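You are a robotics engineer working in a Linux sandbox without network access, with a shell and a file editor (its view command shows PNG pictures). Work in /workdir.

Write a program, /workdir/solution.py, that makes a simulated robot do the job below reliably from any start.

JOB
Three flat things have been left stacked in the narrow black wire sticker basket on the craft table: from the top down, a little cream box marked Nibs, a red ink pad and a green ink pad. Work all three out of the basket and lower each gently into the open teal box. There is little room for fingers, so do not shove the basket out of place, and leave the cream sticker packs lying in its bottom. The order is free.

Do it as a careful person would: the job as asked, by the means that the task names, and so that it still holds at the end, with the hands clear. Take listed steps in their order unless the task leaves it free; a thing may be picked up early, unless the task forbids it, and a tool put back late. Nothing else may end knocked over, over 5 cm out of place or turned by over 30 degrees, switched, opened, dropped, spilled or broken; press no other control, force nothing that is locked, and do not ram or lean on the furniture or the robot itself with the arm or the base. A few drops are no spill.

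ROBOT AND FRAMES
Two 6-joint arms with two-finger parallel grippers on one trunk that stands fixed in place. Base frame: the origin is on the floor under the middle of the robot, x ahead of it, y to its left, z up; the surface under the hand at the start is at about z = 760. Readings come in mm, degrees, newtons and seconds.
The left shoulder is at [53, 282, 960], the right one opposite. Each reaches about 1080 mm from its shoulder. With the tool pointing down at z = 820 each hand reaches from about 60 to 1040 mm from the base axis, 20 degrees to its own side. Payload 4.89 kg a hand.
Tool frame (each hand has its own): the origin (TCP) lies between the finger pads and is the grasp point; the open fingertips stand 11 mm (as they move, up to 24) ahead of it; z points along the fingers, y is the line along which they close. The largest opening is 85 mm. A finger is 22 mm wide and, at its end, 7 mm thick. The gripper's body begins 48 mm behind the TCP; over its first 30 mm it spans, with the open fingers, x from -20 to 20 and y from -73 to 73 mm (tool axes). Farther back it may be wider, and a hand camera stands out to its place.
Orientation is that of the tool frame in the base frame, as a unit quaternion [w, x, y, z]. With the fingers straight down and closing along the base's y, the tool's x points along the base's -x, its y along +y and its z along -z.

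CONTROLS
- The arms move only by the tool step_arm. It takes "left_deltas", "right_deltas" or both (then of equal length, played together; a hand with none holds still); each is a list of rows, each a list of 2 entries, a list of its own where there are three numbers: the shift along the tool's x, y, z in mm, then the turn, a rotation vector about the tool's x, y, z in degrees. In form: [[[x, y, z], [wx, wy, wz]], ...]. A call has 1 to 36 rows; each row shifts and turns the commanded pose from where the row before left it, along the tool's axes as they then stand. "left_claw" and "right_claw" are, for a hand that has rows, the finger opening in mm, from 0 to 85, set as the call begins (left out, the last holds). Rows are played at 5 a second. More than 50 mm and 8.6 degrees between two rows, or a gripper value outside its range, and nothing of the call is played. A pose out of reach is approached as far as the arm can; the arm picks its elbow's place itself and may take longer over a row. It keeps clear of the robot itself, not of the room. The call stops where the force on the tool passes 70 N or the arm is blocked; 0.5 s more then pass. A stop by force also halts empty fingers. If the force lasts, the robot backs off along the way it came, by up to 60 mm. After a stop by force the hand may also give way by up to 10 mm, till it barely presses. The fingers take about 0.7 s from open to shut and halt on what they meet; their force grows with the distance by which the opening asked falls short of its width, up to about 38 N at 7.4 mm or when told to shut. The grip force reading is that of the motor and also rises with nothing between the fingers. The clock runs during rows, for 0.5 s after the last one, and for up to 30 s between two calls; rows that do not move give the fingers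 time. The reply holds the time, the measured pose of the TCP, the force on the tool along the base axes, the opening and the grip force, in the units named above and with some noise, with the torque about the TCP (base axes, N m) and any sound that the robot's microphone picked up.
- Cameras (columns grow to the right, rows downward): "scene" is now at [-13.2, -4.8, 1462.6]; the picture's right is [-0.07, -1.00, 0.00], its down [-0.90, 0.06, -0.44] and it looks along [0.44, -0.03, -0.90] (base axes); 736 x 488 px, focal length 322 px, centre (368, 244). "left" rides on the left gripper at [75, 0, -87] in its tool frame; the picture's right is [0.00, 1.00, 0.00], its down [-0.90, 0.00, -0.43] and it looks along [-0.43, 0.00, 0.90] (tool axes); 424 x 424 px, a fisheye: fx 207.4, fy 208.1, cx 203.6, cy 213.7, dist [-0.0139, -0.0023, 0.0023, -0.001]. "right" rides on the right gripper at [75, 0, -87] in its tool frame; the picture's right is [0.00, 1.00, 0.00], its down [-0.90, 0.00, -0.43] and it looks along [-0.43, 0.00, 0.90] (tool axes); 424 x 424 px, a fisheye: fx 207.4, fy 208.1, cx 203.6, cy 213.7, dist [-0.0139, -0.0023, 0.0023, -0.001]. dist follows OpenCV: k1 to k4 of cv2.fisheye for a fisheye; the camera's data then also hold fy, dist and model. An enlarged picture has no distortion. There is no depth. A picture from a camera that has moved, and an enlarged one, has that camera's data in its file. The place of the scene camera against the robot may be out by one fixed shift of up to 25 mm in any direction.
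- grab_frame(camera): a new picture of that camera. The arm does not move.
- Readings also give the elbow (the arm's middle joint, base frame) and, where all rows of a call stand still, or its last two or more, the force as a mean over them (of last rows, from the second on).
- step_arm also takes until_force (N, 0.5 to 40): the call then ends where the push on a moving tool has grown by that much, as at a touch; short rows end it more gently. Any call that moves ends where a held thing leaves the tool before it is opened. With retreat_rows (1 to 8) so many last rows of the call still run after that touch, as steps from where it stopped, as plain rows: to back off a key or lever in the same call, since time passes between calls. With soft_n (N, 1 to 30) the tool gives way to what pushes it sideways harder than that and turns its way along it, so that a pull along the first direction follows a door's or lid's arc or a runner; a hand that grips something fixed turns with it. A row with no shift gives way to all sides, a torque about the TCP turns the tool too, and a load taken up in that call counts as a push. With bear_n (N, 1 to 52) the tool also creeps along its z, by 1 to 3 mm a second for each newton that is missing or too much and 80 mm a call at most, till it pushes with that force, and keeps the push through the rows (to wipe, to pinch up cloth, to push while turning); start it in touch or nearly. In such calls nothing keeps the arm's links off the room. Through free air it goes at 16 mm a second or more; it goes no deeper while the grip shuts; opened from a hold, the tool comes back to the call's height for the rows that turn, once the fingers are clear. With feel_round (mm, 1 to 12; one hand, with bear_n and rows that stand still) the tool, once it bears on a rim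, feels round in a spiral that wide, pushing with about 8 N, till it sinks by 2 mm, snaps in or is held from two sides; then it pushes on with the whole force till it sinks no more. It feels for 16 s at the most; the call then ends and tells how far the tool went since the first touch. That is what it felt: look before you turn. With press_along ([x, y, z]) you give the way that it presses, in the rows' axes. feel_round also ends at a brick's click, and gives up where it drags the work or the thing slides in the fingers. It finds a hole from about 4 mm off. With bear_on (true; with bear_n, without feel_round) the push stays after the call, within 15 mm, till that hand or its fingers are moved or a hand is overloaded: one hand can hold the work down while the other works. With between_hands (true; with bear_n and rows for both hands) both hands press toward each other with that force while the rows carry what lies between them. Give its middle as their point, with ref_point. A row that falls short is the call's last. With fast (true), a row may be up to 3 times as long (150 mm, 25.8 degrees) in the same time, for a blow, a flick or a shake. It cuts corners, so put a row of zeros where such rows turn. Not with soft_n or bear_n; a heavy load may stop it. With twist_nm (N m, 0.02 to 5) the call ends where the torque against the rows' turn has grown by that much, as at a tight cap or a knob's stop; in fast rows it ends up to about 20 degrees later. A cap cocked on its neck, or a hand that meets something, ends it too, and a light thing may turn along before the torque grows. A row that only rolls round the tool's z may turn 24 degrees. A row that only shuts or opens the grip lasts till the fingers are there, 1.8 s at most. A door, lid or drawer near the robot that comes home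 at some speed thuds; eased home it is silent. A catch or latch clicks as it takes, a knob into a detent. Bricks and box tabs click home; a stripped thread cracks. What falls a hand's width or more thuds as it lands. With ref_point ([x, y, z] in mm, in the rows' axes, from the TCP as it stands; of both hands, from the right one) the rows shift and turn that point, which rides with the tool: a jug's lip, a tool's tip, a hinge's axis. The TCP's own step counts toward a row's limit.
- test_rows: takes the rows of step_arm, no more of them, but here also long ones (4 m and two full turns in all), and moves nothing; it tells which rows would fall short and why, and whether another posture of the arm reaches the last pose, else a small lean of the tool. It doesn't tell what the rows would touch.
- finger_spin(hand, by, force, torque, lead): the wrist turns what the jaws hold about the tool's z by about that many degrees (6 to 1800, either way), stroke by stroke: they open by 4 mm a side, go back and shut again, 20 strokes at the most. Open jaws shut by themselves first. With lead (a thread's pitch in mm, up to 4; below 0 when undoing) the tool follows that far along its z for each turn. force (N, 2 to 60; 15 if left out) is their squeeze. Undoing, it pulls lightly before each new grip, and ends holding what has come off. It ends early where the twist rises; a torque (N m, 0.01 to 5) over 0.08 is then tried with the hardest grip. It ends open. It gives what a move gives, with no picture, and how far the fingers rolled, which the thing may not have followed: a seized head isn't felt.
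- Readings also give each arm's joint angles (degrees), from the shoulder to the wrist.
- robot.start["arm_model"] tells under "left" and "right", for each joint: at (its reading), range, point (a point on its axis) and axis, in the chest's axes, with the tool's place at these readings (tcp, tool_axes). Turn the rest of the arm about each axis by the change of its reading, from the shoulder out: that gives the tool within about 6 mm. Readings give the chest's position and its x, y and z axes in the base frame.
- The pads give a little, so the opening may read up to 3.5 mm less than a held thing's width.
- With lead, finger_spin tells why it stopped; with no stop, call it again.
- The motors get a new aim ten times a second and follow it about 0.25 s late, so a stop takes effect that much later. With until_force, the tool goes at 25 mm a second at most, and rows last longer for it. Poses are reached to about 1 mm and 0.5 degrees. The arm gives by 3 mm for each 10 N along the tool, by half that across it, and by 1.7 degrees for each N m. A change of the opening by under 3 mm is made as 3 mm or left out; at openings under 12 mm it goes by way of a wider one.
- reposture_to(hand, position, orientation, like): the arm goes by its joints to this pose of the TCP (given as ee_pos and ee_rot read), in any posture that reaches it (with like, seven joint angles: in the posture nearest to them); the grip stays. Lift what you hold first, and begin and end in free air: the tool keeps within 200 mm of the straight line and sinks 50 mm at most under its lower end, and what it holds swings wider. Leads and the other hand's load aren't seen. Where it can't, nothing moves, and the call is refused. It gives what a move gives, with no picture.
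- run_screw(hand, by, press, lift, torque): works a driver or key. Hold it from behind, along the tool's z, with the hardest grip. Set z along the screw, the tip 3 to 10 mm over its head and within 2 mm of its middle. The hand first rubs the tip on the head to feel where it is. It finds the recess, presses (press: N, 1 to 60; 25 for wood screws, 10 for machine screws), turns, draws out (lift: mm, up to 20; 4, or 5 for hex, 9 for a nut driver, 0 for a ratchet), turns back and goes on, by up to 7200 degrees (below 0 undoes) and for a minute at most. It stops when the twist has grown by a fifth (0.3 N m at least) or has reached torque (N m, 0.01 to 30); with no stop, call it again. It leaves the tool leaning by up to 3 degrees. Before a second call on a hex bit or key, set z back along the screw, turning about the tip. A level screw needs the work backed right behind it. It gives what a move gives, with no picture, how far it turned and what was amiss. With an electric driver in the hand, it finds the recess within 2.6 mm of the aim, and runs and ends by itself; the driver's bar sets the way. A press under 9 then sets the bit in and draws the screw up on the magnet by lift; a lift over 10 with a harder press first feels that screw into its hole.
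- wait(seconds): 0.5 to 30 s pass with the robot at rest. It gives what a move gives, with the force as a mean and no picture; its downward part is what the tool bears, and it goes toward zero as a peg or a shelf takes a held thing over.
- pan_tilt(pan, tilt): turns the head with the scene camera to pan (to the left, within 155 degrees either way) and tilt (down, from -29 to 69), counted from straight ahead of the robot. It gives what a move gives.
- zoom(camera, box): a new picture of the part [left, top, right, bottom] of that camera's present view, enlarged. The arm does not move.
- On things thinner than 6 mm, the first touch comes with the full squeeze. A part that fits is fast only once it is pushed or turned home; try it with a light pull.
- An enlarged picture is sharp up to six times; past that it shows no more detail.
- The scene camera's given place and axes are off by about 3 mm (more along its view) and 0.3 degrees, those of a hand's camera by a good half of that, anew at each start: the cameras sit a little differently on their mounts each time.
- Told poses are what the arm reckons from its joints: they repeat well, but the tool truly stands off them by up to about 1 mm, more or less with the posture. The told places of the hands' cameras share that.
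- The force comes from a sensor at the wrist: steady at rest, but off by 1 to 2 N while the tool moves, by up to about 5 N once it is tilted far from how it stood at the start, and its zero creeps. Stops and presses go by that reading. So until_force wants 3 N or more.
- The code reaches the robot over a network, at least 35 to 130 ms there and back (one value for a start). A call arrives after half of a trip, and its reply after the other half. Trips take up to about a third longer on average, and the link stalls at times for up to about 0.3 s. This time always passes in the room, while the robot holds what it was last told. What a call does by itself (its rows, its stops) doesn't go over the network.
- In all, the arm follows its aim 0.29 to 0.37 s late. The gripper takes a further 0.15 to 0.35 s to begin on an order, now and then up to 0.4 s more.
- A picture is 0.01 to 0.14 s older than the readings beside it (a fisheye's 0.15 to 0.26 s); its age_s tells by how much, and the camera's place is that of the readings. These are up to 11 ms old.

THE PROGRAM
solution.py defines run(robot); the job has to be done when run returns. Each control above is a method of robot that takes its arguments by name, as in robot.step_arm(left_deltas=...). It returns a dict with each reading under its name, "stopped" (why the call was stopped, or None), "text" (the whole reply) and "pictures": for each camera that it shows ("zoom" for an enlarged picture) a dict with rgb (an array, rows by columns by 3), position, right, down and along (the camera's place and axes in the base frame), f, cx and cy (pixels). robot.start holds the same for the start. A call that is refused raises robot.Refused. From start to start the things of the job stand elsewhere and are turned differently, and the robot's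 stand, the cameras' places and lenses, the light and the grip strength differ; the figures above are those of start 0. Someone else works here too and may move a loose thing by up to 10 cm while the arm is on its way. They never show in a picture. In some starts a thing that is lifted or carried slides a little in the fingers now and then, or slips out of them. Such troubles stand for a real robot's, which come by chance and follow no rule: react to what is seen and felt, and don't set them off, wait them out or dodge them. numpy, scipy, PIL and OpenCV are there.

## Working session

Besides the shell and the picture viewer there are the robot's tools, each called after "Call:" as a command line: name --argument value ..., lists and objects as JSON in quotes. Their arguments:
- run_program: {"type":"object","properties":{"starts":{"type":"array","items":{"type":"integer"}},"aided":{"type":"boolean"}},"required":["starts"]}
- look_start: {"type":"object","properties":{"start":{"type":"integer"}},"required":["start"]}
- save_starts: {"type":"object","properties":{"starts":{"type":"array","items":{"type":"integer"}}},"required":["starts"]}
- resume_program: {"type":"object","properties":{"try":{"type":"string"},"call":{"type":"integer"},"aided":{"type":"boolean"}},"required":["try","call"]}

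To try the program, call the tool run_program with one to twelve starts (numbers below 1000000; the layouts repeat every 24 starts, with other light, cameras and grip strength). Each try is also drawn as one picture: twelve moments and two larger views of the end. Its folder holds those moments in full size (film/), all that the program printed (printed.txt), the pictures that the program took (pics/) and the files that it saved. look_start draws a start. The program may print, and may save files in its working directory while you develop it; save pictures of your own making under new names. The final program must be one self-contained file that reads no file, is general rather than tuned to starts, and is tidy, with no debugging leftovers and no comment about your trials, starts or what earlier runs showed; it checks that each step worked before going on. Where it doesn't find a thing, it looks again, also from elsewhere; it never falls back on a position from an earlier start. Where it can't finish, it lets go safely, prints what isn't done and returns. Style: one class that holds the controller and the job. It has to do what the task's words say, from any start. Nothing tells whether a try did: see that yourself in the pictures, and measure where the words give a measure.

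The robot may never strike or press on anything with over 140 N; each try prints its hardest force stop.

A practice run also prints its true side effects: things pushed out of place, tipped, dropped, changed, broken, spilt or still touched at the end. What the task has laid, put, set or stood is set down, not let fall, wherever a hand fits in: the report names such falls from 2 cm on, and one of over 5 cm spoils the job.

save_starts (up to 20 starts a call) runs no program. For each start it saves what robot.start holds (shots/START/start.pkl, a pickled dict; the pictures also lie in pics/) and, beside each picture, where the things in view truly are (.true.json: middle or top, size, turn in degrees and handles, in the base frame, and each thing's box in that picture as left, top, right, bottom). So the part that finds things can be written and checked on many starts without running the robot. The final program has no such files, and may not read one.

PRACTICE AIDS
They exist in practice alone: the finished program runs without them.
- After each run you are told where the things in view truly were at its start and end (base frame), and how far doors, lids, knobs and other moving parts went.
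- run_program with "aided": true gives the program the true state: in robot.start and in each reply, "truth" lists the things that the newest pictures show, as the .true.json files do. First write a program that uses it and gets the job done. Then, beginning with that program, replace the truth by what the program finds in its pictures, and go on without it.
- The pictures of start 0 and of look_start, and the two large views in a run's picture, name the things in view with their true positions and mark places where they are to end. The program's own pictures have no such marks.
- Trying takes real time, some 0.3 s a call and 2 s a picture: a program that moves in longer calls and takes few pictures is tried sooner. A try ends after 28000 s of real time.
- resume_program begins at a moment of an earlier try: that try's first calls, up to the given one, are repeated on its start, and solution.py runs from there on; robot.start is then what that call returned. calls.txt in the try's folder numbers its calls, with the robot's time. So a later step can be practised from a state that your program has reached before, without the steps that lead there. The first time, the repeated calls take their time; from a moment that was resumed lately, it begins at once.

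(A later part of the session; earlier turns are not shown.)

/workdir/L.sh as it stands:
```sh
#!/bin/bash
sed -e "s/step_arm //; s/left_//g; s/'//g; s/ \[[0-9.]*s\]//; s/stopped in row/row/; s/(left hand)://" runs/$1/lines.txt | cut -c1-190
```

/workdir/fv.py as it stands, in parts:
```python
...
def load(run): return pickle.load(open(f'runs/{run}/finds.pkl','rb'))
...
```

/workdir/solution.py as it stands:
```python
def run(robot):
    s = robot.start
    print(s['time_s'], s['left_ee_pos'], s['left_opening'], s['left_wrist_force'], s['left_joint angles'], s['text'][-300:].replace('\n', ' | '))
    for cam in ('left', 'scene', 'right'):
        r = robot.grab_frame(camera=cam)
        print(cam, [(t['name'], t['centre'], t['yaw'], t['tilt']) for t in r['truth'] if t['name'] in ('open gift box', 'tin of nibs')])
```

Call:
resume_program --try "050_start162" --call 28 --aided true

```text
start 162: the program ran to its end; ended at 44 s after 3 calls; force stops 0; side effects: gift box open was pushed out of place; tin of nibs was dropped, not set down; tin of nibs was let fall 10 cm into its place; picture: runs/053_start162/film.png
truly, at the start (base frame, mm): tin of nibs middle [320.0, 130.0, 830.0], turned 90.0 degrees; open gift box middle [418.0, -142.0, 800.0], turned 85.0 degrees; red ink pad middle [320.0, 130.0, 814.0], turned -180.0 degrees; green ink pad middle [320.0, 130.0, 799.0], turned -180.0 degrees; sage notebook middle [570.0, 129.0, 864.0], turned 128.0 degrees; sage notebook middle [560.0, 121.0, 864.0], turned 128.0 degrees; sage notebook middle [550.0, 114.0, 864.0], turned 128.0 degrees; corner rounder lever middle [354.0, -404.0, 1082.0], turned to -0.0 degrees (shut 0.0, open 82.0); thick notebook middle [605.0, -35.0, 877.0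], turned 100.0 degrees; box of push pins middle [460.0, 160.0, 787.0], turned 95.0 degrees; corner rounder ram middle [372.0, -450.0, 987.0], slid to -0.0 (shut 0.0, open 70.0); wire easel middle [561.0, 122.0, 825.0], turned 128.0 degrees; wire basket middle [325.0, 125.0, 795.0], turned 90.0 degrees; sticker pack middle [325.0, 125.0, 785.0], turned 90.0 degrees; sticker pack middle [325.0, 125.0, 771.0], turned 88.0 degrees; memo pad middle [700.0, -390.0, 764.0], turned 86.0 degrees
truly, at the end (base frame, mm): tin of nibs middle [353.0, 6.0, 768.0], turned -6.0 degrees; open gift box middle [329.0, -124.0, 800.0], turned 82.0 degrees; red ink pad middle [320.0, 130.0, 814.0], turned 180.0 degrees; green ink pad middle [320.0, 130.0, 799.0], turned 180.0 degrees; wire basket middle [325.0, 125.0, 795.0], turned 90.0 degrees; sticker pack middle [325.0, 125.0, 785.0], turned 90.0 degrees; thick notebook middle [605.0, -35.0, 877.0], turned 100.0 degrees; sticker pack middle [325.0, 125.0, 771.0], turned 88.0 degrees; sage notebook middle [550.0, 114.0, 864.0], turned 128.0 degrees; box of push pins middle [460.0, 160.0, 787.0], turned 95.0 degrees; sage notebook middle [560.0, 121.0, 864.0], turned 128.0 degrees; sage notebook middle [570.0, 129.0, 864.0], turned 128.0 degrees; wire easel middle [561.0, 122.0, 825.0], turned 128.0 degrees; corner rounder lever middle [354.0, -404.0, 1082.0], turned to -0.0 degrees (shut 0.0, open 82.0); corner rounder ram middle [372.0, -450.0, 987.0], slid to -0.0 (shut 0.0, open 70.0); corner rounder die middle [372.0, -450.0, 872.0], slid to -0.0 (shut 0.0, open 34.0)
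truly, parts that move: corner rounder lever turns from 0 (shut) to 82 (open) degrees: -0 at the start, -0 to -0 on the way, -0 at the end; corner rounder ram slides from 0 (shut) to 70 (open) mm: -0 at the start, -0 to -0 on the way, -0 at the end; eyelet setter lever turns from 0 (shut) to 82 (open) degrees: -0 at the start, -0 to -0 on the way, -0 at the end; corner rounder die slides from 0 (shut) to 34 (open) mm: -0 at the start, -0 to -0 on the way, -0 at the end
43.6 [386.7, -65.0, 875.5] 73.9 [-0.1, 0.0, -0.1] [42.8, 21.6, 0.0, 105.7, 127.6, 90.0, -28.9] e: 0.1 | right_joint angles: [-16.0, 13.9, 0.0, 58.4, 72.2, 90.0, -16.0] | right_elbow: [159.9, -440.8, 1372.9] | left joints allow a turn about the tool's z of: [140.0, -200.0] | chest position: [0.1, -0.1, 960.1] | chest axes: [[1.0, 0.0, 0.0], [0.0, 1.0, 0.0], [0.0, 0.0, 1.0]] | head pan, tilt: [-22.5, 58.5]
left [('tin of nibs', [353.0, 6.0, 768.0], -6.0, 180), ('open gift box', [329.0, -124.0, 800.0], 82.0, 0)]
scene [('tin of nibs', [353.0, 6.0, 768.0], -6.0, 180), ('open gift box', [329.0, -124.0, 800.0], 82.0, 0)]
right [('tin of nibs', [353.0, 6.0, 768.0], -6.0, 180), ('open gift box', [329.0, -124.0, 800.0], 82.0, 0)]
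```

```bash
cd /workdir && ./L.sh 050_start181 | grep -v "^   pic" | grep -n "find_\|plan_\|inject\|touch\|nudge\|draw" | cut -c1-170 | head -90
```

```text
4:   find_holder teal box = B[940.7  -5.7 800. ] y-1.4 t0 up[0. 0. 1.] T[956, 14, 800] y-91 t0
6:   find_holder teal box = B[954.8  11.2 800. ] y-1.5 t0 up[0. 0. 1.] T[956, 14, 800] y-91 t0
7:   find_holder wire basket = None T[725, -25, 795] y180 t0
9:   find_holder wire basket = None T[725, -25, 795] y180 t0?
11:   find_holder wire basket = None T[725, -25, 795] y180 t0?
13:   find_holder wire basket = B[720.7 -27.8 794. ] y90.0 t0 up[0. 0. 1.] T[725, -25, 795] y180 t0?
15:   find_holder wire basket = B[720.2 -27.4 794. ] y89.9 t0 up[0. 0. 1.] T[725, -25, 795] y180 t0
21:   find_holder wire basket = B[726.9 -26.1 798.7] y90.0 t0 up[0. 0. 1.] T[725, -25, 795] y180 t0
22:   find_holder wire basket = B[722.5 -23.4 798.7] y90.1 t0 up[0. 0. 1.] T[725, -25, 795] y180 t0
26:   find_thing Nibs box = (B[719.1 -29.9 832.9] y89.5 t0 up[-0. -0.  1.] print on the Nibs box) s0.96 T[720, -30, 830] y180 t0
27:   find_holder wire basket = B[724.5 -24.8 798.7] y90.0 t0 up[0. 0. 1.] T[725, -25, 795] y180 t0
31:   touch Nibs box = 837.31 
32:   plan_grip Nibs box = (6.64 G[712.3 -29.8 843.9] y179 z[-0.42  0.    0.91] w50.0 o60.0) 
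39:   plan_rest Nibs box = G[948.2  10.7 787.5] y-171 z[-0.42 -0.07  0.91] w50.0 o59.0 
40:  71.5 {Rdeltas: 10} -> [827.0, -10.0, 933.9] F[-0.8, 1.3, 0.5] o0.0 g19.1 j65,-169 injected 
44:   find_thing Nibs box = (B[957.3 -84.5 784.1] y88.7 t90 up[-1.  0.  0.] Nibs box) s0.46 T[832, -34, 768] y-4 t180
48:   find_thing Nibs box = (None None) T[832, -34, 768] y-4 t180
52:   find_thing Nibs box = (None None) T[832, -34, 768] y-4 t180
56:   find_thing Nibs box = (None None) T[832, -34, 768] y-4 t180
60:   find_thing Nibs box = (None None) T[832, -34, 768] y-4 t180
64:   find_thing Nibs box = (None None) T[832, -34, 768] y-4 t180
68:   find_thing red ink pad = (B[720.8 -25.1 811.1] y90.1 t0 up[-0. -0.  1.] red ink pad) s0.87 T[721, -25, 814] y-90 t0
69:   find_holder wire basket = B[724.4 -24.7 795.1] y90.0 t0 up[0. 0. 1.] T[725, -25, 795] y180 t0
73:   touch red ink pad = 821.61 
74:   plan_grip red ink pad = (6.83 G[720.7   7.4 823.5] y90 z[-0.    0.26  0.97] w72.0 o82.0) 
81:   plan_rest red ink pad = G[941.9  13.6 787.4] y172 z[-0.4  -0.04  0.91] w72.0 o81.0 
83:   find_holder teal box = B[958.3  15.5 801.1] y-1.6 t0 up[0. 0. 1.] T[956, 14, 800] y-91 t0
84:   plan_rest red ink pad = G[945.4  17.3 787.4] y173 z[-0.41 -0.05  0.91] w72.0 o81.0 
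86:   find_holder teal box = B[957.8  15.3 801.1] y-1.5 t0 up[0. 0. 1.] T[956, 14, 800] y-91 t0
94:   find_thing red ink pad = (B[979.5  16.4 767. ] y175.1 t0 up[-0.  0.  1.] red ink pad) s0.85 T[979, 15, 771] y-5 t0
98:   find_thing red ink pad = (B[979.5  16.9 766. ] y-4.8 t0 up[ 0. -0.  1.] red ink pad) s0.85 T[979, 15, 771] y-5 t0
99:   find_holder teal box = B[955.   12.9 801.1] y90.2 t0 up[0. 0. 1.] T[956, 14, 800] y-91 t0
103:   find_thing green ink pad = (B[719.8 -24.7 792.2] y90.2 t0 up[-0. -0.  1.] green ink pad) s0.72 T[721, -25, 799] y-90 t0
104:   find_holder wire basket = B[724.1 -24.4 795.1] y90.1 t0 up[0. 0. 1.] T[725, -25, 795] y180 t0
108:   touch green ink pad = 806.51 
109:   plan_grip green ink pad = (3.87 G[719.7   8.2 809.6] y90 z[-0.    0.26  0.97] w72.0 o82.0) 
116:   plan_rest green ink pad = G[941.2  15.6 796.7] y172 z[-0.4  -0.05  0.91] w72.0 o81.0 
117: 204.9 {Rdeltas: 20} -> [807.9, 8.2, 934.4] F[-0.6, 0.2, 0.2] o0.0 g18.8 j66,-152 injected 
121:   find_thing green ink pad = (B[816.4  76.4 763.1] y101.1 t0 up[-0.  0.  1.] green ink pad) s0.76 T[719, -25, 799] y-90 t0?
125:   find_thing green ink pad = (B[816.9  75.8 764.4] y101.0 t0 up[-0.  0.  1.] green ink pad) s0.83 T[719, -25, 799] y-90 t0?
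126:   find_holder teal box = B[961.4  14.7 801.1] y88.6 t0 up[0. 0. 1.] T[956, 14, 800] y-91 t0?
127:   find_holder wire basket = B[713.3 -22.  795.1] y96.5 t0 up[0. 0. 1.] T[724, -25, 795] y-180 t0?
131:   touch green ink pad = 774.66 
132:   plan_grip green ink pad = (-20 None) 
137:   find_thing Nibs box = (None None) T[832, -34, 768] y-4 t180?
141:   find_thing Nibs box = (None None) T[832, -34, 768] y-4 t180?
145:   find_thing Nibs box = (None None) T[832, -34, 768] y-4 t180?
149:   find_thing Nibs box = (None None) T[832, -34, 768] y-4 t180?
153:   find_thing Nibs box = (None None) T[832, -34, 768] y-4 t180?
157:   find_thing green ink pad = (B[817.   75.6 764.6] y100.8 t0 up[-0.  0.  1.] green ink pad) s0.81 T[719, -25, 799] y-90 t0?
158:   find_holder teal box = B[960.8  14.7 801.1] y-1.1 t0 up[0. 0. 1.] T[956, 14, 800] y-91 t0?
159:   find_holder wire basket = B[713.1 -22.9 795.1] y96.5 t0 up[0. 0. 1.] T[724, -25, 795] y-180 t0?
163:   touch green ink pad = 774.76 
164:   plan_grip green ink pad = (-20 None) 
169:   touch green ink pad = 774.66 
171:   nudge green ink pad = None 
177:   find_thing green ink pad = (B[818.8  88.6 764. ] y100.5 t0 up[-0.  0.  1.] green ink pad) s0.80 T[719, -25, 799] y-90 t0?
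178:   find_holder teal box = B[960.7  13.6 801.1] y-1.2 t0 up[0. 0. 1.] T[956, 14, 800] y-91 t0?
179:   find_holder wire basket = B[712.3 -23.1 795.1] y96.5 t0 up[0. 0. 1.] T[724, -25, 795] y-180 t0?
183:   touch green ink pad = 774.94 
184:   plan_grip green ink pad = (-20 None) 
189:   touch green ink pad = 774.74 
191:   nudge green ink pad = None 
197:   find_thing green ink pad = (B[809.   93.5 763.9] y100.9 t0 up[-0.  0.  1.] green ink pad) s0.78 T[719, -25, 799] y-90 t0?
198:   find_holder teal box = B[959.4  13.6 801.1] y89.0 t0 up[0. 0. 1.] T[956, 14, 800] y-91 t0?
199:   find_holder wire basket = B[712.  -23.2 795.1] y96.4 t0 up[0. 0. 1.] T[724, -25, 795] y-180 t0?
203:   touch green ink pad = 774.7 
204:   plan_grip green ink pad = (-20 None) 
209:   touch green ink pad = 774.6 
211:   nudge green ink pad = None 
217:   find_thing green ink pad = (B[818.2 105.6 762.1] y100.9 t0 up[-0.  0.  1.] green ink pad) s0.80 T[719, -25, 799] y-90 t0?
218:   find_holder teal box = B[960.8  13.9 801.1] y-0.9 t0 up[0. 0. 1.] T[956, 14, 800] y-91 t0?
219:   find_holder wire basket = B[712.4 -23.  795.1] y96.4 t0 up[0. 0. 1.] T[724, -25, 795] y-180 t0?
223:   touch green ink pad = 774.49 
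224:   plan_grip green ink pad = (-20 None) 
229:   touch green ink pad = 774.59 
231:   nudge green ink pad = None 
237:   find_thing green ink pad = (B[813.6 107.3 762.6] y100.7 t0 up[-0.  0.  1.] green ink pad) s0.79 T[719, -25, 799] y-90 t0?
238:   find_holder teal box = B[959.5  13.3 801.1] y89.1 t0 up[0. 0. 1.] T[956, 14, 800] y-91 t0?
239:   find_holder wire basket = B[712.5 -23.5 795.1] y96.4 t0 up[0. 0. 1.] T[724, -25, 795] y-180 t0?
243:   touch green ink pad = 774.5 
244:   plan_grip green ink pad = (-20 None) 
249:   touch green ink pad = 774.7 
251:   nudge green ink pad = None 
257:   find_thing green ink pad = (B[813.6 120.8 760.7] y98.8 t0 up[-0.  0.  1.] green ink pad) s0.83 T[719, -25, 799] y-90 t0?
258:   find_holder teal box = B[960.4  13.8 801.1] y89.1 t0 up[0. 0. 1.] T[956, 14, 800] y-91 t0?
259:   find_holder wire basket = B[712.5 -23.  795.1] y96.6 t0 up[0. 0. 1.] T[724, -25, 795] y-180 t0?
263:   touch green ink pad = 774.37 
264:   plan_grip green ink pad = (-1.63 G[809.9 145.2 778.3] y-81 z[ 0.06 -0.42  0.91] w72.0 o82.0) 
272:   find_thing green ink pad = (B[813.9 120.9 760.5] y98.9 t0 up[-0.  0.  1.] green ink pad) s0.82 T[719, -25, 799] y-90 t0?
```

View /workdir/runs/050_start181/film.png

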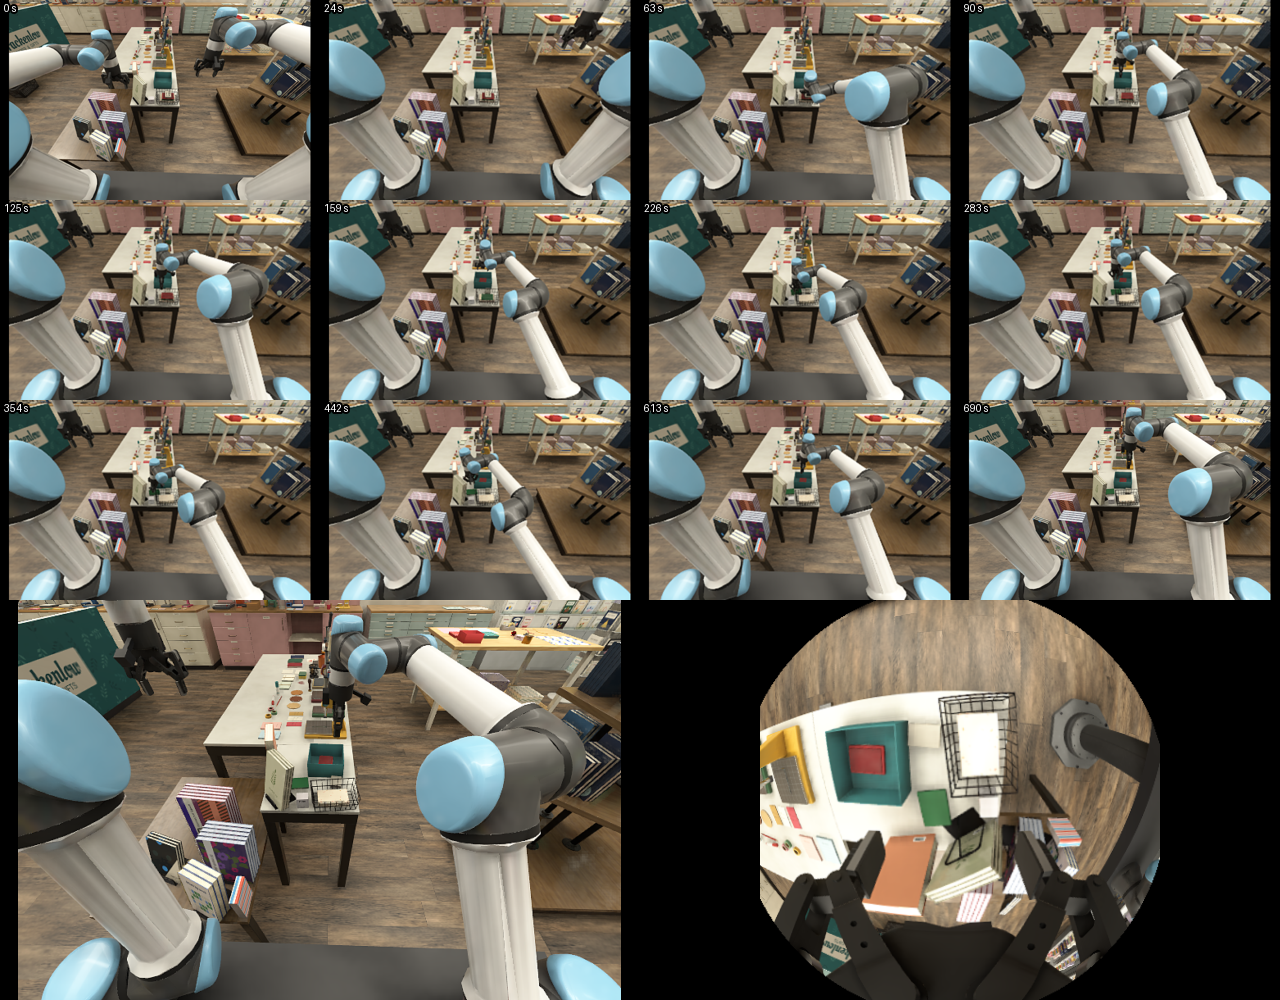

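```bash
cd /workdir && python - <<'E'
import glob,re,os,pickle
import numpy as np
n=0; ev=[]
for d in sorted(glob.glob('runs/*')):
    try: p=open(d+'/printed.txt').read(); src=open(d+'/solution.py').read()
    except: continue
    if 'INJECT = 0' not in src or 'LEFT@' not in src or 'PACKED = 1' in src or 'PACKED = 2' in src: continue
    if not os.path.exists(d+'/pics.pkl'): continue
    n+=1
    m=[l for l in p.split('\n') if l.startswith('t ')]
    if not m or 'LEFT@' not in m[0]: continue
    P=pickle.load(open(d+'/pics.pkl','rb'))
    T=P[min(5,len(P)-1)]['T']
    if 'wire basket' not in T: continue
    a=np.array(T['wire basket']['centre'][:2]); b=np.array(T['open gift box']['centre'][:2])
    for seg in m[0].split('|')[1:]:
        for q in re.findall(r'LEFT@\[([^\]]*)\]',seg):
            x=np.array([float(v) for v in q.split()])
            ev.append((d[5:],seg.strip()[0],int(np.linalg.norm(x[:2]-a)),int(np.linalg.norm(x[:2]-b)),int(x[2])))
print(n,len(ev))
for e in ev: print(*e)
E
```

```text
54 24
015_start0 r 243 96 873
039_start59 r 9 245 876
043_start100 r 247 2 818
043_start106 g 206 18 873
043_start96 r 317 21 873
043_start98 g 7 323 873
043_start98 g 4 321 874
043_start98 g 5 320 876
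044_start123 r 10 308 873
044_start124 r 248 2 874
044_start126 g 12 312 874
044_start126 g 20 305 877
048_start133 r 28 236 878
048_start133 r 12 244 881
048_start133 g 38 251 879
048_start133 g 41 266 891
048_start45 g 161 150 880
048_start61 r 27 237 877
049_start145 g 9 223 876
049_start146 r 9 326 878
049_start146 g 40 277 881
049_start148 g 9 256 873
049_start151 g 314 1 840
049_start153 r 324 1 821
```

```bash
cd /workdir && ./L.sh 050_start181 | grep -v "^   pic" | sed -n 259,292p | cut -c1-170
```

```text
   find_holder wire basket = B[712.5 -23.  795.1] y96.6 t0 up[0. 0. 1.] T[724, -25, 795] y-180 t0?
 429.9 {Rdeltas: 3, Rclaw: 20.0} -> [814.0, 121.1, 929.5] F[-0.4, -0.1, 0.3] o20.0 g0.2 j23,-63  
 431.0 {Rdeltas: 2} -> [814.1, 121.2, 880.7] F[0.3, 0.4, 0.9] o20.0 g0.0 j30,-63  
 437.5 {Rdeltas: 32, until_force: 3} -> [814.3, 120.9, 801.9] F[-0.3, 0.5, 1.3] o20.0 g0.1 j35,-63 row 29 (right hand): the forc 
   touch green ink pad = 774.37 
   plan_grip green ink pad = (-1.63 G[809.9 145.2 778.3] y-81 z[ 0.06 -0.42  0.91] w72.0 o82.0) 
 438.9 {Rdeltas: 3} -> [814.3, 120.9, 883.6] F[-0.3, 0.3, -0.1] o20.0 g0.0 j29,-63  
 441.8 {Rdeltas: 23} -> [814.6, 108.1, 882.9] F[-0.3, -0.5, 0.9] o20.0 g0.0 j5,17  
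 442.7 {Rdeltas: 13} -> [813.3, 107.1, 882.2] F[-0.1, -0.4, 0.3] o20.0 g0.0 j3,21  
 443.9 {Rdeltas: 2} -> [813.3, 106.6, 929.7] F[0.2, 0.1, 0.8] o20.0 g0.0 j19,21  
 446.8 {Rdeltas: 11, Rclaw: 85.0} -> [800.5, 55.3, 930.5] F[0.3, 0.5, 0.1] o85.3 g0.1 j37,-66  
 448.0 {Rdeltas: 2, Rclaw: 85.0} -> [847.5, 48.9, 930.1] F[0.0, 0.3, 0.4] o85.3 g0.1 j30,-68  
 449.5 {Rdeltas: 3, Rclaw: 85.0} -> [753.2, 63.5, 930.0] F[0.2, -0.3, 0.4] o85.3 g0.0 j41,-64  
   find_thing green ink pad = (B[813.9 120.9 760.5] y98.9 t0 up[-0.  0.  1.] green ink pad) s0.82 T[719, -25, 799] y-90 t0?
   find_holder teal box = B[960.2  13.5 801.1] y-1.1 t0 up[0. 0. 1.] T[956, 14, 800] y-91 t0?
   find_holder wire basket = B[712.4 -23.1 795.1] y96.5 t0 up[0. 0. 1.] T[724, -25, 795] y-180 t0?
 452.2 {Rdeltas: 3, Rclaw: 20.0} -> [813.9, 120.8, 930.3] F[-0.5, 0.1, -0.1] o20.3 g0.1 j23,-63  
 453.6 {Rdeltas: 2} -> [813.8, 120.6, 881.1] F[0.1, -0.4, 0.7] o20.3 g0.1 j29,-63  
 460.1 {Rdeltas: 32, until_force: 3} -> [813.7, 120.8, 801.9] F[-0.3, 0.9, 1.3] o20.3 g0.0 j35,-63 row 30 (right hand): the forc 
   touch green ink pad = 774.37 
   plan_grip green ink pad = (-1.28 G[810.1 145.3 778.3] y-81 z[ 0.07 -0.42  0.91] w72.0 o82.0) 
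 461.5 {Rdeltas: 3} -> [813.9, 121.1, 883.7] F[0.3, 0.4, -0.2] o20.3 g0.0 j29,-63  
 464.4 {Rdeltas: 23} -> [815.3, 108.7, 882.3] F[-0.9, -0.1, 1.1] o20.3 g0.1 j4,18  
 465.4 {Rdeltas: 13} -> [814.1, 107.6, 882.6] F[0.1, 0.3, 0.8] o20.3 g0.1 j3,21  
 466.6 {Rdeltas: 2} -> [813.3, 107.3, 929.4] F[0.5, -0.1, -0.2] o20.3 g0.1 j19,21  
 469.5 {Rdeltas: 11, Rclaw: 85.0} -> [801.0, 55.7, 929.9] F[0.4, 0.5, -0.3] o85.3 g0.1 j36,-66  
 470.8 {Rdeltas: 2, Rclaw: 85.0} -> [847.8, 48.3, 930.5] F[-0.5, 0.7, 0.1] o85.3 g0.0 j29,-68  
 472.2 {Rdeltas: 3, Rclaw: 85.0} -> [753.5, 63.7, 930.0] F[0.4, -0.2, 0.6] o85.3 g0.0 j41,-64  
   find_thing green ink pad = (B[813.4 120.3 761.6] y98.8 t0 up[-0.  0.  1.] green ink pad) s0.79 T[719, -25, 799] y-90 t0?
   find_holder teal box = B[960.4  14.4 801.1] y89.2 t0 up[0. 0. 1.] T[956, 14, 800] y-91 t0?
   find_holder wire basket = B[712.4 -23.  795.1] y96.7 t0 up[0. 0. 1.] T[724, -25, 795] y-180 t0?
 474.9 {Rdeltas: 3, Rclaw: 20.0} -> [812.9, 120.6, 930.2] F[0.4, 0.0, 0.5] o20.0 g0.1 j24,-63  
 476.0 {Rdeltas: 2} -> [812.8, 120.7, 880.0] F[-0.2, 0.0, 0.7] o20.0 g0.1 j30,-63  
 482.4 {Rdeltas: 32, until_force: 3} -> [812.6, 120.6, 801.9] F[0.8, 0.5, 1.4] o19.5 g0.1 j35,-63 row 29 (right hand): the forc 
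```

```bash
cd /workdir && cp job.py solution.py && python -c "import solution" && grep -nE "open\(|truth|pickle|INJECT|start [0-9]" solution.py; wc -l solution.py
```

```text
950 solution.py
```

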